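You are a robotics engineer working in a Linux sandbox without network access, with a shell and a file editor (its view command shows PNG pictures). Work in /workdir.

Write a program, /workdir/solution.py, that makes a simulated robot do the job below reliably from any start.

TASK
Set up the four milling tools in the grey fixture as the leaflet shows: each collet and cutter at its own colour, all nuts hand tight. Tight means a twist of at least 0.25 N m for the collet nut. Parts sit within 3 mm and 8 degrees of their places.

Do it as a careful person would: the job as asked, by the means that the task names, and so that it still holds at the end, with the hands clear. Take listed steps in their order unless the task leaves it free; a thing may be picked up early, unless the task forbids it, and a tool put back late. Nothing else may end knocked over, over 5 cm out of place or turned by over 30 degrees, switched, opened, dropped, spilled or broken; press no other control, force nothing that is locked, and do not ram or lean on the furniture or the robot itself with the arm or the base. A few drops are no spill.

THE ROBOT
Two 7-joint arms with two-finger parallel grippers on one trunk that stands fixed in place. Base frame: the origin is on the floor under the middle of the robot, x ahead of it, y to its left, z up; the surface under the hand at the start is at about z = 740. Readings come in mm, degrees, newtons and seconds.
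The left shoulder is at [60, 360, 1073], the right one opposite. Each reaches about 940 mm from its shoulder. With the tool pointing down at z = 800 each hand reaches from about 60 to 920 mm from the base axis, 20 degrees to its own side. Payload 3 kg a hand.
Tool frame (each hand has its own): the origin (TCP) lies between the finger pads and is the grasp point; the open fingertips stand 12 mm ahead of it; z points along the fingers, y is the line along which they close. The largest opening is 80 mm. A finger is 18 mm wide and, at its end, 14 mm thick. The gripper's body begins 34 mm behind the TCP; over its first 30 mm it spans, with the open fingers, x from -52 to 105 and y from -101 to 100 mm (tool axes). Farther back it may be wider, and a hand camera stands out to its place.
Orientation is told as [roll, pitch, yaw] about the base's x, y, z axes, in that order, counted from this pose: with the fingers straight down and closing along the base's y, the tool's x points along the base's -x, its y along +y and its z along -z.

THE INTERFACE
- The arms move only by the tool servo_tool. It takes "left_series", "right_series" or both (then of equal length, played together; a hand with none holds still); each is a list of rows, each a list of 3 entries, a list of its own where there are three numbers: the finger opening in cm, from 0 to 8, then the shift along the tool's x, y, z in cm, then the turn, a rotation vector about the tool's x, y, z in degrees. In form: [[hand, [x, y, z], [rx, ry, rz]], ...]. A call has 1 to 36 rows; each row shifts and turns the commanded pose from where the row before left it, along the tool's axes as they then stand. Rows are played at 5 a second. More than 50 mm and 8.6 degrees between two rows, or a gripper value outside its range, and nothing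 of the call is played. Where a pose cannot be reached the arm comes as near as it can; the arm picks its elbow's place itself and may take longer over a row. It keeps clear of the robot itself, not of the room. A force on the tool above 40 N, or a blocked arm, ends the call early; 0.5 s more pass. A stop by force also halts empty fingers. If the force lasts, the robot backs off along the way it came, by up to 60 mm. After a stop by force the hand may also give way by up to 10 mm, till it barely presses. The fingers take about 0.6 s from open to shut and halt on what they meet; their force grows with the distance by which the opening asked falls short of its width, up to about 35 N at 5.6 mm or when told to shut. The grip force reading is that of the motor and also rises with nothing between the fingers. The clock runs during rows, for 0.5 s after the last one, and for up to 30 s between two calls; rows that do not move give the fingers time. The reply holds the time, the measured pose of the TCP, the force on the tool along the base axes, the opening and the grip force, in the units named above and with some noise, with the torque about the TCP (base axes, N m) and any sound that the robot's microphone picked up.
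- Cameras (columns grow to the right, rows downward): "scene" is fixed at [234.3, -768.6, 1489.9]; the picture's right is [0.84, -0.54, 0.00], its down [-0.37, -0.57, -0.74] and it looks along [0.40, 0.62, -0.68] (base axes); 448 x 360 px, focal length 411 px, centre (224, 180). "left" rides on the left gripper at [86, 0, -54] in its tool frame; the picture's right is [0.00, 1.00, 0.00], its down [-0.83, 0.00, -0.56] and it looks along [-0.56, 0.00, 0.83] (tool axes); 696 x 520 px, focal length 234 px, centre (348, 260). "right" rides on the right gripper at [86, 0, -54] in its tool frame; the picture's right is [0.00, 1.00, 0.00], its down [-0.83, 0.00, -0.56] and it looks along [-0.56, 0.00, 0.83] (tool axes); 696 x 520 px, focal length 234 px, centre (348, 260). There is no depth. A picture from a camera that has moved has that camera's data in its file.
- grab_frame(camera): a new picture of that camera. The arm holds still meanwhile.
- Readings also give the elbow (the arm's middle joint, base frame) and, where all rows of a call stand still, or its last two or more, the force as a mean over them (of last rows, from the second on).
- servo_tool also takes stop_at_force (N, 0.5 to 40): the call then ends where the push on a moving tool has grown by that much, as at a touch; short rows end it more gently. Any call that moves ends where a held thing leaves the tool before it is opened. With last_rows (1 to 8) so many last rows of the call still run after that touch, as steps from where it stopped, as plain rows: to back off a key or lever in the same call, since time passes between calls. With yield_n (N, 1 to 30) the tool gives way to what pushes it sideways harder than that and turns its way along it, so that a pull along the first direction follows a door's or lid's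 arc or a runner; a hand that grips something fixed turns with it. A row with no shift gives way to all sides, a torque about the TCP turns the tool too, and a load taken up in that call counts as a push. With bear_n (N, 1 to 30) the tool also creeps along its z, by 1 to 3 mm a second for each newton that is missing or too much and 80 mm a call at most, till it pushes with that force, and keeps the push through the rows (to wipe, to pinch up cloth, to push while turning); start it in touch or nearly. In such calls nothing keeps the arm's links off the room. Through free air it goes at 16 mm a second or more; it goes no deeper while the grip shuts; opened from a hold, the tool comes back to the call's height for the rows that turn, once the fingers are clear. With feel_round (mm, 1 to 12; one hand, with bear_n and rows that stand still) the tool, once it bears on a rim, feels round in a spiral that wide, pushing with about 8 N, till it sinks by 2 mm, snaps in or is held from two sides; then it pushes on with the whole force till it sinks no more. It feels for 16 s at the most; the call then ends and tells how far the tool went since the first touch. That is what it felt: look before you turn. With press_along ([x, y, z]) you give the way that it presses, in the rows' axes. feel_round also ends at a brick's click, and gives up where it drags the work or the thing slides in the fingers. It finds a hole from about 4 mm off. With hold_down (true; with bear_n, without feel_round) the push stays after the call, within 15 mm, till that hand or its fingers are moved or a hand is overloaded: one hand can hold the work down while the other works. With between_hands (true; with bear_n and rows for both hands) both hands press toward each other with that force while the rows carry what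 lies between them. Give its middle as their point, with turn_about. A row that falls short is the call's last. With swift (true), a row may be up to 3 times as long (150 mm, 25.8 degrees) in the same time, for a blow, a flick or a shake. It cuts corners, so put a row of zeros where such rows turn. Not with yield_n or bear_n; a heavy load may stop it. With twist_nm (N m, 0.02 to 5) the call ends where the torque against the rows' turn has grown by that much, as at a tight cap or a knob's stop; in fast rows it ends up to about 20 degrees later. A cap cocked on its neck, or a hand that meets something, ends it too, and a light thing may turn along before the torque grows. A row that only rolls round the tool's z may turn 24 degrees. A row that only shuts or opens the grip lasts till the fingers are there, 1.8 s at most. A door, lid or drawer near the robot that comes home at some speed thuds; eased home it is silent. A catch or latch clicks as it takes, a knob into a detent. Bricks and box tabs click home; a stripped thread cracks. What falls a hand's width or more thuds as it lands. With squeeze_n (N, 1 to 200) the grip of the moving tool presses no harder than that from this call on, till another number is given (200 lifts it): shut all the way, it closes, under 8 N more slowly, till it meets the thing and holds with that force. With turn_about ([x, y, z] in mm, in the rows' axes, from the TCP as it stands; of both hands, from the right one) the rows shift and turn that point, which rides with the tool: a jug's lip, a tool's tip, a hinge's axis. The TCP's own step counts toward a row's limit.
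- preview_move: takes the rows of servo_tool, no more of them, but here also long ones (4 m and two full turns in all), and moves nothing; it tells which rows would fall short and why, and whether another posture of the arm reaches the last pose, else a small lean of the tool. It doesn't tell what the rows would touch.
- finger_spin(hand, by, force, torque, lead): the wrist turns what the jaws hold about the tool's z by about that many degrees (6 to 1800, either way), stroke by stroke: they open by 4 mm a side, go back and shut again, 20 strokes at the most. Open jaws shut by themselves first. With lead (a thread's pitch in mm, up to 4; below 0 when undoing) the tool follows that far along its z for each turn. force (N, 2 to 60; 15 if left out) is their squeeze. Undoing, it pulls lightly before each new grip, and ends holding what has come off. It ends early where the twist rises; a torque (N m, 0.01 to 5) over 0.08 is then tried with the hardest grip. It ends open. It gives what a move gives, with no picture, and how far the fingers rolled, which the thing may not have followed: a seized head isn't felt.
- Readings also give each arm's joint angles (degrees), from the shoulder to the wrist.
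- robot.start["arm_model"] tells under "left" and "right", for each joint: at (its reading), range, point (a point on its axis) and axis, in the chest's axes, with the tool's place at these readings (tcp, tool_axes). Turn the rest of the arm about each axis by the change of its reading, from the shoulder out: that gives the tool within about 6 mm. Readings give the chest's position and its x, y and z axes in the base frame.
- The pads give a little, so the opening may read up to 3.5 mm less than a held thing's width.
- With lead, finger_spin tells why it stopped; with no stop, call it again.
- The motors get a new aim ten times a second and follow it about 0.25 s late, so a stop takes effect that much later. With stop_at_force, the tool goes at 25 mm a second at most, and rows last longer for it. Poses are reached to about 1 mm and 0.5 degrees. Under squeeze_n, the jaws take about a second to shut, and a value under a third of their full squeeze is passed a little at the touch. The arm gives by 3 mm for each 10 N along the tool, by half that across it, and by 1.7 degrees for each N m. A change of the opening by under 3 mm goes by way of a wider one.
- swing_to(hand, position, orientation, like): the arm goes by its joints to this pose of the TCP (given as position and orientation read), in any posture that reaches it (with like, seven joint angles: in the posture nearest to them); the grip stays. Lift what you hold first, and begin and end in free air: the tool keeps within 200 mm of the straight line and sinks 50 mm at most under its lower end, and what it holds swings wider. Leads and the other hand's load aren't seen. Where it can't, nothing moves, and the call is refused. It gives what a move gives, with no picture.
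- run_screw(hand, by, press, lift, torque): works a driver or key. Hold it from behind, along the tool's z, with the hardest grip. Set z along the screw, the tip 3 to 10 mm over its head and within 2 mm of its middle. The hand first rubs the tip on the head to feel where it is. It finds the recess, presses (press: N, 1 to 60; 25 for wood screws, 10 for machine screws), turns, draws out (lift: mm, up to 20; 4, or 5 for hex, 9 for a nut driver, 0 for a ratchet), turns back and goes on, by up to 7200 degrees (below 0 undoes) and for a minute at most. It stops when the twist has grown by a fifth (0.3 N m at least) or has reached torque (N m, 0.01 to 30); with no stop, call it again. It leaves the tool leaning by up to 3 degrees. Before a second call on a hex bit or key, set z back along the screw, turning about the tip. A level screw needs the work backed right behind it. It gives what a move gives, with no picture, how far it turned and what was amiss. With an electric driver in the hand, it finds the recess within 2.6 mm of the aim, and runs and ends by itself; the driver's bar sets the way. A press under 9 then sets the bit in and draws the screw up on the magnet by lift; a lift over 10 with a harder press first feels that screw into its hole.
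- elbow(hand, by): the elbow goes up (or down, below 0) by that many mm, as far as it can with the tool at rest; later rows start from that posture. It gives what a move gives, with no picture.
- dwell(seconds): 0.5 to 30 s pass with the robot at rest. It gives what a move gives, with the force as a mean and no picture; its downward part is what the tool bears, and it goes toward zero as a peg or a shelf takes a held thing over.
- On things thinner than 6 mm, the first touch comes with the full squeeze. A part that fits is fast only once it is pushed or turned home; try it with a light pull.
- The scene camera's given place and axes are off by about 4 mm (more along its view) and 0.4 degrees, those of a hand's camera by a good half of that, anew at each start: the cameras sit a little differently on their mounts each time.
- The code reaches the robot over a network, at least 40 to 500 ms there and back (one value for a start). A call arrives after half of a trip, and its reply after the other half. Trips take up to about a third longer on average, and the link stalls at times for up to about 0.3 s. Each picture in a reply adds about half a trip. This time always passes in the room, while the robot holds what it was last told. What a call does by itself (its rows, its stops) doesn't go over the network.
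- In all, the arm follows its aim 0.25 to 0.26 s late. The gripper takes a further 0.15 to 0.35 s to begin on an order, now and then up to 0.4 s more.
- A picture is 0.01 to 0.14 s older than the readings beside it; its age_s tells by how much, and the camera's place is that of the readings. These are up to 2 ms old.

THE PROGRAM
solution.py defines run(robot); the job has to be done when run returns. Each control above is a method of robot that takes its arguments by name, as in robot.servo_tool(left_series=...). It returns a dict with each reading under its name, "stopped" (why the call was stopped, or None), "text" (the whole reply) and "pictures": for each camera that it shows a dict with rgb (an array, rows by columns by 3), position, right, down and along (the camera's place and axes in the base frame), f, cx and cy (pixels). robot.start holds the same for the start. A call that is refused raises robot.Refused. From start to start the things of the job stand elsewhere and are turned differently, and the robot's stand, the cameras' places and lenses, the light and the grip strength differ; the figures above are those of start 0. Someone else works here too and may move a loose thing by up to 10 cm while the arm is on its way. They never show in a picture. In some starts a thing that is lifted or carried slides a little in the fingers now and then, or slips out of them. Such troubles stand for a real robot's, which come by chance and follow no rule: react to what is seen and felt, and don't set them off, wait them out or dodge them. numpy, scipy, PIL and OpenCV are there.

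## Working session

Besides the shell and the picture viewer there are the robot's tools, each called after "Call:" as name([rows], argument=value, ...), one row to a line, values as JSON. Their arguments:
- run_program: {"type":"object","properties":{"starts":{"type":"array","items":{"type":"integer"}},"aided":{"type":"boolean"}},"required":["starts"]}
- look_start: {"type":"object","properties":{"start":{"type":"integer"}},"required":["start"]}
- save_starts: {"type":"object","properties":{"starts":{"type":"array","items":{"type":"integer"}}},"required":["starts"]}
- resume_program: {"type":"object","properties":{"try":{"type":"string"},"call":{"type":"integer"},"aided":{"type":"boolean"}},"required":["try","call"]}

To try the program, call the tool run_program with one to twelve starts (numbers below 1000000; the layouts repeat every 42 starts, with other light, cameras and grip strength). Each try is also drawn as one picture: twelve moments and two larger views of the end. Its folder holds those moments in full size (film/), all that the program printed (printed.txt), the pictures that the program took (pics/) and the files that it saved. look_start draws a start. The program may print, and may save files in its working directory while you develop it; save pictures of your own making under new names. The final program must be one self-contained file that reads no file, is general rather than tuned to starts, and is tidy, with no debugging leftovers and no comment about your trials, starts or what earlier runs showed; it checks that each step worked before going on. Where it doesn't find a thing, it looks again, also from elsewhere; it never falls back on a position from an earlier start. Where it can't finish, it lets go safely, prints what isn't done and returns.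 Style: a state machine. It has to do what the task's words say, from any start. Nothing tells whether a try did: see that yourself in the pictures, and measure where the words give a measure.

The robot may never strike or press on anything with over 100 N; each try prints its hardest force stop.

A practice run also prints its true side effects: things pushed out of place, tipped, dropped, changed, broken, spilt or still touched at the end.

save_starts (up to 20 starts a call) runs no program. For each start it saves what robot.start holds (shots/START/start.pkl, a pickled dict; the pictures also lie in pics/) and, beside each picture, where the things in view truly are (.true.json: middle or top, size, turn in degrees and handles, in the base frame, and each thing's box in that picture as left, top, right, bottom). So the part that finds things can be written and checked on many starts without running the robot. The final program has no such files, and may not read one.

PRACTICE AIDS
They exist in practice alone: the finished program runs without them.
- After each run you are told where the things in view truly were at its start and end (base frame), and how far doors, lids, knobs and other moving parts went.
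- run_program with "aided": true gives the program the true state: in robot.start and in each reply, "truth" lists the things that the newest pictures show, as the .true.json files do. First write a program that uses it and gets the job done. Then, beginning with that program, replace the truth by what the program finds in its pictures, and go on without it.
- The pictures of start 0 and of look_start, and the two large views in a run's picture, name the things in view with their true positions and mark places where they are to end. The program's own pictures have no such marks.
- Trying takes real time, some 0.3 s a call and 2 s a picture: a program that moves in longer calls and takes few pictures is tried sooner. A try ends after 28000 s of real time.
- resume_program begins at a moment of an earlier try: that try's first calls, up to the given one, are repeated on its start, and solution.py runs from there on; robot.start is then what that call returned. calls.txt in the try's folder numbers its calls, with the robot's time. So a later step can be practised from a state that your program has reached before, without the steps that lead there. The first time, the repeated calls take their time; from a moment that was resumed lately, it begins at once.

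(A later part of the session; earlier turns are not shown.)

View /workdir/viz/arm.png

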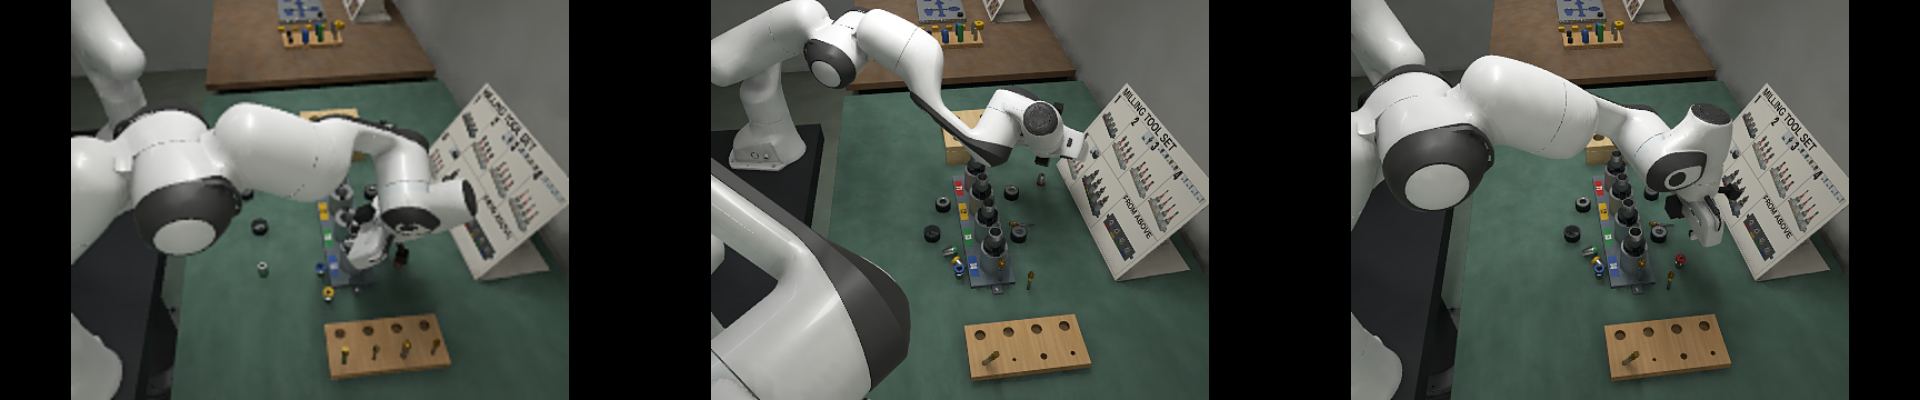

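```bash
cd /workdir && wc -l src/*.py && cat src/a_base.py src/b_shapes.py
```

```text
   79 src/a_base.py
  311 src/b_shapes.py
  191 src/c_arm.py
  357 src/d_vision.py
  173 src/e_plan.py
  586 src/f_job.py
 1697 total
"""Sets up four milling tools in the fixture: holders, collets, cutters, then nuts.

Lengths are in mm and angles in degrees, in the robot's base frame unless said otherwise.
"""
from collections import Counter
from contextlib import suppress
from dataclasses import dataclass, field, replace
from enum import Enum, IntEnum, auto
from functools import cache
from itertools import product

import cv2
import numpy as np
from scipy import ndimage
from scipy.spatial.transform import Rotation

# ---------------------------------------------------------------- geometry

TABLE = 740.0
UP = np.array([0.0, 0.0, 1.0])
FINGERS_DOWN = np.diag([-1.0, 1.0, -1.0])


class Setback(Exception):
    """A step did not work out; the state machine looks again and carries on."""


def unit(v):
    v = np.asarray(v, float)
    return v / np.maximum(np.linalg.norm(v, axis=-1, keepdims=True), 1e-9)


def turned(vector):
    """The rotation matrix of a rotation vector."""
    return Rotation.from_rotvec(vector, degrees=True).as_matrix()


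def turn_between(a, b):
    """The rotation vector that leads from axes a to axes b."""
    return Rotation.from_matrix(b @ np.swapaxes(a, -1, -2)).as_rotvec(degrees=True)


def angle_between(a, b):
    return np.degrees(np.arccos(np.clip(np.sum(a * b, axis=-1), -1, 1)))


def heading(yaw, rise=0.0):
    yaw, rise = np.radians(yaw), np.radians(rise)
    return np.array([np.cos(yaw) * np.cos(rise), np.sin(yaw) * np.cos(rise), np.sin(rise)])


def axes_along(axis):
    """Axes whose z is the given direction."""
    x = unit(np.cross([0, 1, 0] if abs(axis[2]) > 0.7 else UP, axis))
    return np.stack([x, np.cross(axis, x), axis], axis=1)


def tool_axes(yaw, lean=0.0):
    """The tool pointing down, leant about its closing line (camera up above 0), then turned."""
    angles = np.stack(np.broadcast_arrays(yaw, lean), axis=-1)
    return Rotation.from_euler("ZY", angles, degrees=True).as_matrix() @ FINGERS_DOWN


def tilting(axis, tilt):
    """The least turn that brings an axis to this angle from the vertical."""
    return turned(unit(np.cross(UP, axis) + [1e-9, 0, 0]) * (tilt - angle_between(axis, UP)))


def circle(count):
    """Level directions, evenly spread."""
    angles = np.linspace(0, 2 * np.pi, count, endpoint=False)
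    return np.column_stack([np.cos(angles), np.sin(angles), np.zeros(count)])


def grid(*ranges):
    """All combinations of the given values, one a row."""
    return np.stack(np.meshgrid(*ranges, indexing="ij"), axis=-1).reshape(-1, len(ranges)).astype(float)


# ---------------------------------------------------------------- shapes

class Look(IntEnum):
    """What a surface looks like in a picture."""
    RED = 0
    YELLOW = auto()
    GREEN = auto()
    BLUE = auto()
    GOLD = auto()
    WOOD = auto()
    PAPER = auto()
    BENCH = auto()
    STEEL = auto()
    POLISHED = auto()            # bright where it faces up; else it mirrors the bench
    BLACK = auto()
    GREY = auto()
    NOT_WOOD = auto()
    ANY = auto()


COLOURS = (Look.RED, Look.YELLOW, Look.GREEN, Look.BLUE)


@dataclass
class Solid:
    """A box (size: half its width and depth) or a rod (size: its radius at either end)."""
    centre: np.ndarray
    axes: np.ndarray
    half_length: float
    size: tuple
    is_rod: bool
    look: Look

    @classmethod
    def box(cls, low, high, look=Look.ANY):
        half = np.subtract(high, low) / 2
        return cls(low + half, np.eye(3), half[2], tuple(half[:2]), False, look)

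    @classmethod
    def rod(cls, low, high, radii, y=0.0):
        return cls(np.array([0, y, (low + high) / 2]), np.eye(3), (high - low) / 2, radii, True, Look.ANY)

    def moved(self, origin, axes):
        return replace(self, centre=origin + axes @ self.centre, axes=axes @ self.axes)

    def ends(self):
        """The outlines of its two end faces."""
        if self.is_rod:
            rims = np.multiply.outer(self.size, circle(16))
        else:
            rims = np.stack([grid([-1, 1], [-1, 1], [0]) * [*self.size, 0]] * 2)
        return self.centre + (rims + np.multiply.outer([[-1], [1]], UP * self.half_length)) @ self.axes.T

    def distance(self, points):
        x, y, z = ((points - self.centre) @ self.axes).T
        if self.is_rod:
            gaps = [np.hypot(x, y) - np.interp(z, [-self.half_length, self.half_length], self.size)]
        else:
            gaps = [np.abs(x) - self.size[0], np.abs(y) - self.size[1]]
        gaps = np.array(gaps + [np.abs(z) - self.half_length])
        return np.sqrt((np.maximum(gaps, 0) ** 2).sum(axis=0)) + np.minimum(gaps.max(axis=0), 0)


def distance(solids, points, cap):
    """How far the points are from the solids, counted up to cap."""
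    flat = points.reshape(-1, 3)
    gap = np.full(len(flat), float(cap))
    x, y, z = flat.T.copy()
    for solid in solids:
        corners = solid.ends().reshape(-1, 3)
        low, high = corners.min(axis=0) - cap, corners.max(axis=0) + cap
        near = np.flatnonzero((z < high[2]) & (x > low[0]) & (x < high[0]) & (y > low[1]) & (y < high[1]))
        if len(near):
            gap[near] = np.minimum(gap[near], solid.distance(flat[near]))
    return gap.reshape(points.shape[:-1])


def line(start, end, spacing=5.0):
    """Points along an edge, each with the edge's direction."""
    step = np.subtract(end, start, dtype=float)
    n = int(np.ceil(np.linalg.norm(step) / spacing))
    return np.hstack([start + np.outer(np.arange(n) + 0.5, step / n), np.tile(unit(step), (n, 1))])


def rim(centre, radius, count):
    return np.hstack([centre + radius * circle(count), np.cross(UP, circle(count))])


def rectangle(xs, ys, z, spacing=5.0):
    corners = grid(xs, ys, [z])[[0, 1, 3, 2, 0]]
    return np.vstack([line(a, b, spacing) for a, b in zip(corners, corners[1:])])


def patch(points, look, normals=UP):
    """Points on a surface, each with its normal and its look."""
    return np.column_stack([points[:, :3], np.broadcast_to(normals, (len(points), 3)), np.full(len(points), look)])


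@dataclass(eq=False)
class Shape:
    """A thing in its own frame: what it fills, how it looks, and how it can rest."""
    name: str
    solids: list
    skin: np.ndarray
    edges: np.ndarray
    mark: tuple                  # its most telling spot: place, look and radius
    rests: tuple = ((0, 0),)     # tilt of its z, and height of its origin above what bears it

    def outline(self, eye):
        return self.edges


@dataclass(eq=False)
class Lathe(Shape):
    """A part that is round about its z."""
    profile: np.ndarray = None   # height and radius, from the foot round the outside to the top
    stands: bool = False         # whether it is safe upright on the bench
    grips: tuple = ()            # holds across it: height, width, how far past the axis the pads must reach, cost
    pinches: tuple = ()          # holds along it: height, width and the TCP's distance from the axis

    @classmethod
    def of(cls, name, faces, **more):
        """Faces are the profile's corners, each with the look of the face that ends there."""
        profile = np.array([face[:2] for face in faces], float)
        solids, skin = [], []
        for (z0, r0), (z1, r1), (_, _, look) in zip(profile, profile[1:], faces[1:]):
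            if z1 > z0:
                solids.append(Solid.rod(z0, z1, (r0, r1)))
            if look is not None:
                share = np.tile([0.2, 0.8, 0.5], 4)[:, None]
                points = circle(12) * (r0 + (r1 - r0) * share) + UP * (z0 + (z1 - z0) * share)
                skin.append(patch(points, look, unit(circle(12) * (z1 - z0) - UP * (r1 - r0))))
        edges = np.vstack([rim(UP * z, r, int(12 + r)) for z, r in profile if r > 0])
        return cls(name, solids, np.vstack(skin), edges, profile=profile, **more)

    @property
    def foot(self):
        return self.profile[0, 0]

    @property
    def top(self):
        return self.profile[-1, 0]

    @property
    def hull(self):
        """Points all round it."""
        return np.vstack([solid.ends().reshape(-1, 3)[::2] for solid in self.solids])

    def outline(self, eye):
        """Its rims and its contour, as far as it does not hide them itself."""
        edges = [self.edges]
        for (z0, r0), (z1, r1) in zip(self.profile, self.profile[1:]):
            spread = (r0 + (r1 - r0) * (eye[2] - z0) / max(z1 - z0, 1e-6)) / max(np.hypot(*eye[:2]), 1e-6)
            if z1 > z0 and abs(spread) < 1:
                for sign in (-1, 1):
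                    out = heading(np.degrees(np.arctan2(eye[1], eye[0]) + sign * np.arccos(spread)))
                    edges.append(line(out * r0 + UP * z0, out * r1 + UP * z1, 2.0))
        edges = np.vstack(edges)
        rays = edges[:, None, :3] + unit(eye - edges[:, :3])[:, None] * np.geomspace(1.5, 70, 16)[:, None]
        radius = np.interp(rays[..., 2], *self.profile[1:-1].T, left=0, right=0)
        return edges[(np.hypot(rays[..., 0], rays[..., 1]) > radius - 0.2).all(axis=1)]


@dataclass(eq=False)
class Body:
    """A shape at a place."""
    shape: Shape
    origin: np.ndarray
    axes: np.ndarray
    grade: float = 0.0           # how well the pictures bear it out

    @property
    def axis(self):
        return self.axes[:, 2]

    @property
    def solids(self):
        return [solid.moved(self.origin, self.axes) for solid in self.shape.solids]

    def at(self, points):
        return self.origin + np.asarray(points, float) @ self.axes.T

    def within(self, place, axes):
        """The body as seen from a frame."""
        return replace(self, origin=(self.origin - place) @ axes, axes=axes.T @ self.axes)

    def carried(self, place, axes):
        """The body that is given in a frame, with that frame at this pose."""
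        return replace(self, origin=place + axes @ self.origin, axes=axes @ self.axes)


def solids_of(bodies):
    return [solid for body in bodies for solid in body.solids]


# ---------------------------------------------------------------- the things of the job

SOCKETS = dict(zip(COLOURS, (135.6, 45.2, -45.2, -135.6)))
PLATE_TOP, SOCKET_TOP, KEY_TOP = 11.6, 79.5, 88.0
HOLE_FLOOR = 6.0
BENCH = np.array([[-385, 480], [-660, 660]])   # its extent about the fixture, which is bolted to it


def fixture_shape():
    solids = [Solid.box((-60, -190, 0), (44, 190, PLATE_TOP), Look.GREY), Solid.box((-20, -209, 0), (4, 209, 9))]
    skin, edges = [], [rectangle((-60, 44), (-190, 190), PLATE_TOP, 8)]
    for colour, y in SOCKETS.items():
        top = np.array([0, y, SOCKET_TOP])
        solids += [Solid.rod(PLATE_TOP, SOCKET_TOP, (30.4, 30.4), y),
                   Solid.box(top + [-8, -30.5, 0], (8, y + 30.5, KEY_TOP)),
                   Solid.box((-57, y - 31, PLATE_TOP), (-35, y + 31, PLATE_TOP + 0.1), colour)]
        skin += [patch(grid([-51, -41], y + np.array([-25, -18, 18, 25]), [PLATE_TOP]), colour),
                 patch(top + 24 * circle(4), Look.STEEL)]
        rims = np.vstack([rim(top, 30.4, 48), rim(top, 17.3, 32)])
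        edges += [rims[np.abs(rims[:, 0]) > 12], rectangle((-56, -36), (y - 30, y + 30), PLATE_TOP)]
    mark = ((-46, SOCKETS[Look.YELLOW], PLATE_TOP), Look.YELLOW, 20)
    return Shape("fixture", solids, np.vstack(skin), np.vstack(edges), mark)


def wooden_shape(name, x, y, height):
    def border(margin):
        return rectangle((-x - margin, x + margin), (-y - margin, y + margin), height, 25)

    skin = [patch(border(-4), Look.WOOD), patch(border(-18), Look.WOOD), patch(border(8), Look.NOT_WOOD)]
    return Shape(name, [Solid.box((-x, -y, 0), (x, y, height), Look.WOOD)], np.vstack(skin),
                 rectangle((-x, x), (-y, y), height, 8), ((0, 0, height), Look.WOOD, 50))


def leaflet_shape():
    face = turned([0, 20, 0])
    solids = [Solid.box((0, -212, 0), (90, 212, 284)).moved(np.zeros(3), face)]
    skin = [patch(grid([0], np.linspace(-200, 200, 15), [12, 110, 125]) @ face.T, Look.PAPER),
            patch(grid([-12, -30], np.linspace(-200, 200, 15), [0]), Look.BENCH),
            patch(grid([0, 15, 30], [-240, -225, 225, 240], [0]), Look.BENCH)]
    edges = [line((0, -210, 0), (0, 210, 0), 10)] + [line((0, y, 0), face @ (0, y, 150), 8) for y in (-210, 210)]
    return Shape("leaflet", solids, np.vstack(skin), np.vstack(edges), ((55, 0, 15), Look.PAPER, 60))


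def collet_shape(colour, bore):
    faces = [(-17, bore, None), (-17, 9, Look.STEEL), (9.5, 11.9, Look.ANY), (17, 12, colour), (17, bore + 1.3, colour)]
    return Lathe.of(f"{colour.name.lower()} collet", faces, mark=((0, 0, 14), colour, 10),
                    rests=((0, 17), (84, 11), (180, 17)), stands=True, grips=((18, 24, 6, 0), (0, 22, 3.5, 1)),
                    pinches=((0, 34, 5), (0, 34, 9)))


def cutter_shape(colour, shank, head):
    """The head is the profile of the cutting end."""
    faces = [(-35, 0, None), (-35, shank - 0.6, None), (-34.2, shank, None), (5, shank, None), (10.3, shank, colour),
             (11.5, shank, None), *[(z, r, Look.GOLD if r > 5 else None) for z, r in head], (head[-1][0], 0, None)]
    width = 2 * max(r for _, r in head)
    return Lathe.of(f"{colour.name.lower()} cutter", faces, mark=((0, 0, 20), Look.GOLD, 6),
                    rests=((0, 35), (87, width / 2 - 0.8)), grips=((20, width, 3.5, 0),))


FIXTURE = fixture_shape()
CARRIER, BLOCK = wooden_shape("carrier", 90, 90, 70), wooden_shape("block", 120, 55, 20)
CARRIER_HOLES = grid([-47.5, 47.5], [-47.5, 47.5], [64])    # where a holder's origin is when it stands in one
FURNITURE = (CARRIER, BLOCK, leaflet_shape())
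HOLDER = Lathe.of(
    "tool holder",
    [(-58, 0, None), (-58, 3.3, None), (-55.5, 5.4, None), (-50.2, 5.2, Look.BLACK), (-46.6, 3.5, None),
     (-42.2, 8.7, None), (6.2, 15.8, Look.STEEL), (6.2, 24.6, Look.BLACK), (21.8, 24.6, Look.BLACK),
     (21.8, 15.9, Look.BLACK), (43.3, 15.9, Look.STEEL), (58, 15.1, Look.STEEL), (58, 12.3, Look.STEEL)],
    mark=((0, 0, 13), Look.BLACK, 16), rests=((90, 23), (74, 21), (0, 58), (180, 58)),
    grips=((41, 32, 12, 0), (50, 31, 12, 4), (14, 49, 3.5, 1), (-8, 28, 7, 1), (-20, 25, 12, 4)),
    pinches=((14, 16, 30),))
NUT = Lathe.of(
    "collet nut",
    [(-12.5, 16, None), (-12.5, 20.8, Look.BLACK), (10, 20.7, Look.BLACK), (12.5, 18.3, None),
     (12.5, 8.9, Look.POLISHED)],
    mark=((0, 0, 12), Look.STEEL, 20), rests=((0, 12.5), (90, 21), (180, 12.5)),
    stands=True, grips=((11, 42, 9, 0), (0, 42, 6, 1), (-11, 42, 9, 2)))
SHANKS = dict(zip(COLOURS, (3, 4, 5, 6)))
HEADS = dict(zip(COLOURS, ([(13.5, 4.4), (22, 6), (26.6, 5.6), (31, 2.6)], [(14.3, 6.7), (20.5, 7), (36, 1.9)],
                           [(13.5, 5.7), (35, 5.7)], [(14.3, 7.8), (33, 7.4)])))
COLLETS = {colour: collet_shape(colour, SHANKS[colour]) for colour in COLOURS}
CUTTERS = {colour: cutter_shape(colour, SHANKS[colour], HEADS[colour]) for colour in COLOURS}


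# ---------------------------------------------------------------- the hand

def loft(near, far, spacing):
    """Points on a tapered block, given its two end faces as (x from, x to, y from, y to, z)."""
    near, far = np.array(near, float), np.array(far, float)
    levels = np.linspace(0, 1, int(np.ceil(abs(far[4] - near[4]) / spacing)) + 1)
    points = []
    for share in levels:
        x0, x1, y0, y1, z = near + (far - near) * share
        face = grid(*[np.linspace(a, b, int(np.ceil((b - a) / spacing)) + 1) for a, b in ((x0, x1), (y0, y1))], [z])
        border = np.isin(face[:, 0], (x0, x1)) | np.isin(face[:, 1], (y0, y1))
        points.append(face[border | (share == 0)])
    return np.vstack(points)


FINGER = (loft((-9, 9, 0, 14, 12), (-9, 9, 0, 16, -8), 7), loft((-9, 9, 3, 16, -8), (-10.5, 10.5, 8, 26, -36), 10))


def fingers(opening, pieces=FINGER):
    """Points on both fingers in the tool's frame, for one opening or many."""
    finger = np.vstack(pieces) + np.multiply.outer(opening, [[0, 0.5, 0]])
    return np.concatenate([finger, finger * [1, -1, 1]], axis=-2)


HAND = np.vstack([loft((-16, 16, -101, 101, -35), (-32, 32, -101, 101, -98), 16),
                  loft((-52, -29, -16, 16, -40), (-52, -29, -16, 16, -88), 16),
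                  loft((71, 106, -15, 15, -47), (71, 106, -15, 15, -85), 12),
                  loft((40, 72, -8, 8, -72), (25, 57, -8, 8, -92), 16),
                  grid([0], [0], [-105, -130, -160]).repeat(16, axis=0) + np.tile(46 * circle(16), (3, 1)),
                  loft((-35, 35, -90, -45, -108), (-35, 35, -90, -45, -150), 25)])
```

```bash
cd /workdir && cat src/e_plan.py
```

```text
# ---------------------------------------------------------------- planning

HOVER = 70.0
NARROW, WIDE = 7.0, 16.0        # how much wider than a part the fingers open
CAMERA = np.array([86.0, 0.0, -54.0])
FOREARM = np.array([[0, 0], [0, 70], [80, 60], [160, 50], [220, 0], [300, 0]])   # from the wrist: up it, and aside
YAWS = np.arange(0, 360, 10)


@dataclass
class Poses:
    """Poses of the tool to choose from, each with the width of what it grips, its kind of hold and its cost."""
    places: np.ndarray
    axes: np.ndarray
    widths: np.ndarray
    holds: np.ndarray
    costs: np.ndarray
    openings: np.ndarray = None
    postures: np.ndarray = None

    def __len__(self):
        return len(self.costs)

    def __getitem__(self, which):
        return Poses(*(None if column is None else column[which] for column in vars(self).values()))

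    def __add__(self, other):
        pairs = zip(vars(self).values(), vars(other).values())
        return Poses(*(np.concatenate(pair) for pair in pairs if pair[0] is not None))

    def charged(self, costs):
        """The poses that are still possible with these costs added, the cheapest first."""
        costs = self.costs + costs
        return replace(self, costs=costs)[np.argsort(costs)[:np.isfinite(costs).sum()]]

    def under(self, budget):
        return self[self.costs < budget]

    def from_above(self, most_lean):
        """The poses with the fingers pointing down enough, and closing level enough."""
        lean, askew = angle_between(self.axes[:, :, 2], -UP), np.abs(angle_between(self.axes[:, :, 1], UP) - 90)
        costs = (lean / 45) ** 2 + (np.maximum(lean - 58, 0) / 4) ** 2 + (askew / 15) ** 2
        return self.charged(np.where((lean < most_lean) & (askew < 41), costs, np.inf))

    def carry(self, points):
        return self.places[:, None] + points @ np.swapaxes(self.axes, 1, 2)

    @property
    def least(self):
        return self.costs.min(initial=np.inf)


def crowding(gap, need, easy):
    """The cost of a gap: endless under what is needed, and fading as it widens."""
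    return np.where(gap < need, np.inf, 5 * np.exp((need - np.maximum(gap, need)) / easy))


def swept_gap(solids, points, cap):
    """For each set of points, the least gap to the solids on the way straight up."""
    gap = np.full(len(points), float(cap))
    for rise in (0, 12, 30, 55):
        free = gap > 0
        gap[free] = np.minimum(gap[free], distance(solids, points[free] + UP * rise, cap).min(axis=1))
    return gap


def arm_gap(linkage, postures, solids):
    """The least gap round the wrist and the forearm, taken as a cluster of balls."""
    _, axes, joints, lines = linkage.forward(postures)
    up_the_arm = lines[:, 4] * np.sign(np.sum(lines[:, 4] * (joints[:, 3] - joints[:, 5]), axis=1, keepdims=True))
    forearm = joints[:, 5:6] + FOREARM @ np.stack([up_the_arm, lines[:, 5]], axis=1)
    balls = np.concatenate([forearm, joints[:, 6:] - [[80], [125]] * axes[:, None, :, 2]], axis=1)
    return np.minimum(distance(solids, balls, 110), balls[..., 2] - TABLE).min(axis=1) - 56


def with_room(poses, solids):
    """The poses at which the hand has room, each with the opening that suits it."""
    low = poses.carry(fingers(poses.widths + WIDE))[..., 2].min(axis=1) - TABLE
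    poses = poses.charged(crowding(low, 0.8, 1))
    narrow, wide = (crowding(swept_gap(solids, poses.carry(fingers(poses.widths + slack)), 12), 1.5, 2.5)
                    for slack in (NARROW, WIDE))
    poses.openings = poses.widths + np.where(narrow + 0.6 < wide, NARROW, WIDE)
    poses = poses.charged(np.minimum(narrow + 0.6, wide))
    hand = poses.carry(HAND)
    return poses.charged(crowding(np.minimum(swept_gap(solids, hand, 30), hand[..., 2].min(axis=1) - TABLE), 4, 6))


def in_reach(arm, poses, solids):
    """The poses that the arm reaches, also from above, each with its posture."""
    linkage = arm.linkage
    poses = poses.charged(np.where(np.linalg.norm(poses.places - linkage.points[0], axis=1) < 990, 0, np.inf))
    if not len(poses):
        return poses
    poses.postures, reached = linkage.postures(poses.places, poses.axes)
    reached &= linkage.solve(poses.places + UP * HOVER, poses.axes, poses.postures, 8)[1]
    costs = linkage.strain(poses.postures) + crowding(arm_gap(linkage, poses.postures, solids), 8, 10)
    costs += crowding(linkage.off_other_shoulder(poses.postures), 270, 12) + arm.shyness(poses.postures)
    return poses.charged(np.where(reached, costs, np.inf))


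@cache
def holds_of(shape):
    """The ways to hold a part, as poses in its own frame; dearer where the camera sees a long part end on."""
    holds = []
    for (height, width, least, cost), slant, back in product(shape.grips, range(-150, 151, 10), (0, 4, 8, 11)):
        axes = tool_axes(0, slant)
        tcp = UP * height - unit(axes[:, 2] * [1, 1, 0]) * back
        bite = 12 * abs(axes[0, 2]) + 9 * abs(axes[2, 2]) - back
        pads = distance(shape.solids, tcp + fingers(width) @ axes.T, 5)
        hand = distance(shape.solids, tcp + HAND @ axes.T, 10)
        if pads.min() > -1.2 and hand.min() > 5 and (back == 0 or (abs(slant) > 25 and bite > least)):
            end_on = (unit(axes @ CAMERA)[2] ** 2 * (height - shape.foot) / 100) ** 2
            holds.append((tcp, axes, width, len(holds), cost + back / 4 + 3 * end_on))
    for (height, width, radius), roll in product(shape.pinches, (-90, 90)):
        axes = tool_axes(0, 90) @ turned(UP * roll)
        holds.append((UP * height - axes[:, 2] * radius, axes, width, len(holds), 4.0))
    return Poses(*map(np.array, zip(*holds)))


def scoops_of(part):
    """Poses for taking a small lying part askew, just over what it lies on; it turns as the fingers shut."""
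    axes, hull = tool_axes(*grid(YAWS, range(-30, 31, 15)).T), part.at(part.shape.hull)
    pad = grid(range(-9, 10, 3), [0], range(-8, 13, 2)) @ np.swapaxes(axes, 1, 2)
    heights = max(TABLE, hull[:, 2].min()) + 1.7 - pad[..., 2].min(axis=1)
    meets = np.exp(-((heights[:, None] + pad[..., 2] - part.origin[2]) / 3) ** 2) + 1e-9
    places = part.origin - np.einsum("nm,nmi->ni", meets / meets.sum(axis=1, keepdims=True), pad)
    places[:, 2] = heights
    widths, skew = np.ptp(hull @ axes[:, :, 1].T, axis=0), np.abs(axes[:, :, 1] @ part.axis)
    return Poses(places, axes, widths, -1 - np.arange(len(axes)), 6 + 4 * skew)[(skew > 0.67) & (widths < 73)]


def picks_of(part, solids):
    """The poses at which there is room to take a part, dearer where it is hidden from the camera above."""
    holds = holds_of(part.shape)
    poses = holds[np.tile(holds.holds, len(YAWS))]
    spins = (axes_along(part.axis) @ turned(np.outer(YAWS, UP))).repeat(len(holds), axis=0)
    poses.places, poses.axes = part.origin + np.einsum("nij,nj->ni", spins, poses.places), spins @ poses.axes
    poses = with_room((poses + scoops_of(part)).from_above(61), solids)
    poses = poses.charged(np.where(swept_gap(part.solids, poses.carry(fingers(poses.openings)), 3) > 1, 0, np.inf))
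    eyes = poses.carry(CAMERA[None]) + UP * HOVER
    marks = part.at(np.outer([part.shape.foot / 2, part.shape.top], UP))
    sight = np.linspace(marks + 0 * eyes, eyes, 16, axis=2)[:, :, 2:]
    return poses.charged(2.0 * (distance(solids, sight, 5).min(axis=2) < 0).mean(axis=1))


def drops_of(arm, held, width, target, solids, budget=np.inf):
    """The poses at which the arm can bring a held part (given in the tool's frame) to a target."""
    base = tool_axes(0, 30 if target.tilt and abs(held.axis[2]) > 0.97 else 0)
    axes = turned(np.outer(YAWS, UP)) @ tilting(base @ held.axis, target.tilt) @ base
    zeros, pointing_away = np.zeros(len(YAWS)), (axes @ held.axis)[:, 0] + np.sin(np.radians(target.tilt))
    poses = Poses(target.origin - axes @ held.origin, axes, width + zeros, zeros, target.cost + pointing_away)
    return in_reach(arm, with_room(poses.from_above(85).under(budget), solids).under(budget), solids)


def route(arm, goal, solids, load):
    """The postures that lead from above the tool to above the goal, as low as is clear for the hand and its load."""
    linkage = arm.linkage
    points = np.vstack([HAND, fingers(max(arm.width, arm.opening)), load])
    for middle in ([], [linkage.HOME]):
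        ends = np.array([arm.posture, goal])
        places, axes = linkage.forward(ends)[:2]
        for level in np.arange(places[:, 2].min(), 1200, 25):
            ends, reached = linkage.solve(np.maximum(places, [-np.inf, -np.inf, level]), axes, ends, 6)
            stops = [ends[0], *middle, ends[1]]
            way = np.vstack([np.linspace(a, b, int(np.abs(b - a).max() / 3) + 2) for a, b in zip(stops, stops[1:])])
            tcps, turns = linkage.forward(way)[:2]
            swept = tcps[:, None] + points @ np.swapaxes(turns, 1, 2)
            if (reached.all() and swept[..., 2].min() > TABLE + 90 and distance(solids, swept, 25).min() > 20
                    and arm_gap(linkage, way, solids).min() > 20):
                return stops
    raise Setback("there is no clear way for the arm")
```

```bash
cd /workdir && cat src/c_arm.py
```

```text
# ---------------------------------------------------------------- arms

class Linkage:
    """The kinematics of one arm, for many postures at a time."""

    REST = np.array([0.0, 20.0, 0.0, 100.0, 0.0, 60.0, -45.0])
    HOME = np.array([0.0, -5.0, 0.0, 115.0, 0.0, 70.0, 0.0])
    STIFFNESS = np.array([0.1, 0.1, 1.0, 0.0, 0.4, 0.1, 0.05])
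    STRAIGHT_ELBOW = 35.0
    ACROSS_CHEST = 72.0
    LEVER = 300.0

    def __init__(self, model, chest):
        self.zero = np.array(model["at"])
        self.low, self.high = (np.array(model["range"]) + [7, -7]).T
        self.low[3], self.high[0] = self.STRAIGHT_ELBOW, self.ACROSS_CHEST
        self.points = np.array(model["point"]) + chest
        self.lines = unit(model["axis"])
        self.tcp = np.array(model["tcp"]) + chest
        self.axes = Rotation.from_matrix(np.array(model["tool_axes"]).T).as_matrix()

    def forward(self, q):
        """The TCP, the tool's axes, and each joint's point and direction."""
        angle = np.radians(q - self.zero)[:, :, None, None]
        turn, shift = np.tile(np.eye(3), (len(q), 1, 1)), np.zeros((len(q), 3))
        points, lines = [], []
        for j, (point, line) in enumerate(zip(self.points, self.lines)):
            points.append(turn @ point + shift)
            lines.append(turn @ line)
            k = np.cross(np.eye(3), line)
            turn = turn @ (np.eye(3) + np.sin(angle[:, j]) * k + (1 - np.cos(angle[:, j])) * (k @ k))
            shift = points[-1] - turn @ point
        return turn @ self.tcp + shift, turn @ self.axes, np.stack(points, 1), np.stack(lines, 1)

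    def pose(self, posture):
        return tuple(column[0] for column in self.forward(posture[None])[:2])

    def roll(self, q):
        """How far postures have the tool rolled about its z from the middle of the wrist's range."""
        return (q[..., 6] - self.REST[6]) * np.sign(self.lines[6] @ self.axes[:, 2])

    def solve(self, place, axes, q, rounds, relax=0):
        """Postures for the poses, starting from q, and which of them get there."""
        for i in range(rounds):
            tcp, now, points, lines = self.forward(q)
            error = np.hstack([(place - tcp) / self.LEVER, np.radians(turn_between(now, axes))])
            jac = np.concatenate([np.cross(lines, tcp[:, None] - points) / self.LEVER, lines], axis=2)
            pull = np.radians(self.REST - q) * self.STIFFNESS * (0.3 if i < relax else 0.0)
            step = pull
            for _ in range(2):
                wanted = error - np.einsum("nji,nj->ni", jac, pull)
                gram = np.einsum("nji,njk->nik", jac, jac) + 1e-3 * np.eye(6)
                step = pull + (jac @ np.linalg.solve(gram, wanted[..., None]))[..., 0]
                stuck = ((q <= self.low) & (step < 0)) | ((q >= self.high) & (step > 0))
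                jac, pull = jac * ~stuck[..., None], pull * ~stuck
            step = np.degrees(step)
            step /= np.maximum(1, np.abs(step).max(axis=1, keepdims=True) / 25)
            q = np.clip(q + step, self.low, self.high)
        tcp, now = self.forward(q)[:2]
        near = np.linalg.norm(place - tcp, axis=1) < 0.7
        return q, near & (np.linalg.norm(turn_between(now, axes), axis=1) < 0.3)

    def postures(self, place, axes):
        """An easy posture for each pose, and which of the poses can be reached."""
        seeds = np.tile(self.REST, (len(place), 1))
        reach = place - self.points[0]
        seeds[:, 0] = np.degrees(np.arctan2(reach[:, 1], reach[:, 0])) * np.sign(self.lines[0, 2])
        best, gap = seeds.copy(), np.full(len(place), np.inf)
        for roll in np.linspace(self.low[6], self.high[6], 9):
            seeds[:, 6] = roll
            off = np.linalg.norm(turn_between(self.forward(seeds)[1], axes), axis=1)
            best[off < gap], gap = seeds[off < gap], np.minimum(off, gap)
        return self.solve(place, axes, best, 26, relax=16)

    def off_other_shoulder(self, q):
        """How far postures keep the wrist from the other arm's shoulder, seen from above."""
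        return np.linalg.norm(self.forward(q)[2][:, 5, :2] - self.points[0, :2] * [1, -1], axis=1)

    def strain(self, q):
        """How awkward postures are: near the joints' ends, or with the elbow swung out."""
        room = np.minimum(q - self.low, self.high - q)
        return (np.maximum(0, 1 - room / 20) ** 2).sum(axis=1) * 2 + (q[:, 2] / 50) ** 2


class Arm:
    """One arm with its gripper and camera."""

    PARK = np.array([-45.0, -10.0, 0.0, 125.0, 0.0, 65.0, -45.0])
    STOPS = {"stop_at_force", "twist_nm", "feel_round"}

    def __init__(self, robot, side):
        self.robot, self.side = robot, side
        self.reply = robot.start
        self.linkage = Linkage(robot.start["arm_model"][side], np.array(robot.start["chest position"]))
        self.opening = min(80.0, self.reading("gripper_width"))
        self.mount_error = np.zeros(6)
        self.refused = []            # postures that it would not go to

    def reading(self, name):
        return np.array(self.reply[f"{self.side}_{name}"], float)

    @property
    def place(self):
        return self.reading("position")

    @property
    def axes(self):
        return Rotation.from_euler("xyz", self.reading("orientation"), degrees=True).as_matrix() @ FINGERS_DOWN

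    @property
    def posture(self):
        return self.reading("joint angles")

    @property
    def width(self):
        return float(self.reading("gripper_width"))

    def call(self, control, **arguments):
        """Use one of the robot's controls; returns why it was stopped, if a stop was asked for."""
        try:
            self.reply = getattr(self.robot, control)(**arguments)
        except self.robot.Refused as refusal:
            if "like" in arguments:
                self.refused.append(np.array(arguments["like"]))
            raise Setback(f"{control} was refused: {refusal}") from refusal
        if self.reply["stopped"] and not self.STOPS & arguments.keys():
            raise Setback(f"the {self.side} arm was stopped: {self.reply['stopped']}")
        return self.reply["stopped"]

    def play(self, steps, **options):
        """Play (shift, turn) steps along the tool's axes."""
        rows = [[float(self.opening) / 10, [float(v) / 10 for v in shift], [float(v) for v in turn]]
                for shift, turn in steps]
        for i in range(0, len(rows), 36):
            stopped = self.call("servo_tool", **{f"{self.side}_series": rows[i:i + 36]}, **options)
            if stopped:
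                return stopped
        return None

    def hold_still(self, rows=1, **options):
        return self.play([(np.zeros(3), np.zeros(3))] * rows, **options)

    def set_fingers(self, opening):
        self.opening = min(80.0, opening)
        self.hold_still()

    def glide(self, place, axes=None, step=30.0, **options):
        """Move the tool along a straight line, by so many mm a row."""
        start = self.axes
        shift = place - self.place
        turn = np.zeros(3) if axes is None else start.T @ turn_between(start, axes)
        n = int(max(1, np.ceil(np.linalg.norm(shift) / step), np.ceil(np.linalg.norm(turn) / 8)))
        return self.play([((start @ turned(turn * i / n)).T @ shift / n, turn / n) for i in range(n)], **options)

    def roll(self, by, step, wait=1, **options):
        """Wait so many rows, then roll the tool about its z by so many degrees a row."""
        n = int(np.ceil(abs(by) / step))
        return self.play([(np.zeros(3), np.zeros(3))] * wait + [(np.zeros(3), UP * by / n)] * n, **options)

    def rise(self, by):
        self.glide(self.place + UP * by, step=15)

    def settle(self, place, axes, within=0.5):
        """Go to a pose close by, and take out what is left of the error."""
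        for _ in range(4):
            if np.linalg.norm(place - self.place) < within and np.linalg.norm(turn_between(self.axes, axes)) < 0.6:
                return
            self.glide(place, axes, step=15)
        if np.linalg.norm(place - self.place) > 3:
            raise Setback(f"the {self.side} arm falls short")

    def swing(self, q):
        """Go to a posture by the joints, in legs short enough to keep near the straight way."""
        start = self.posture
        legs = int(np.ceil(np.abs((q - start) * [1, 1, 1, 1, 1, 1, 0.4]).max() / 60))
        for i in range(1, legs + 1):
            via = start + (q - start) * i / legs
            place, axes = self.linkage.pose(via)
            angles = Rotation.from_matrix(axes @ FINGERS_DOWN).as_euler("xyz", degrees=True)
            self.call("swing_to", hand=self.side, position=place.tolist(), orientation=angles.tolist(),
                      like=via.tolist())

    def shyness(self, q):
        """A cost for postures like those that were refused."""
        return sum(12 * np.exp(-np.sum((q - refused)[:, :6] ** 2, axis=1) / 35 ** 2) for refused in self.refused)

    def shoot(self):
        self.hold_still()
        return Shot(self, self.robot.grab_frame(camera=self.side)["pictures"][self.side])
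```

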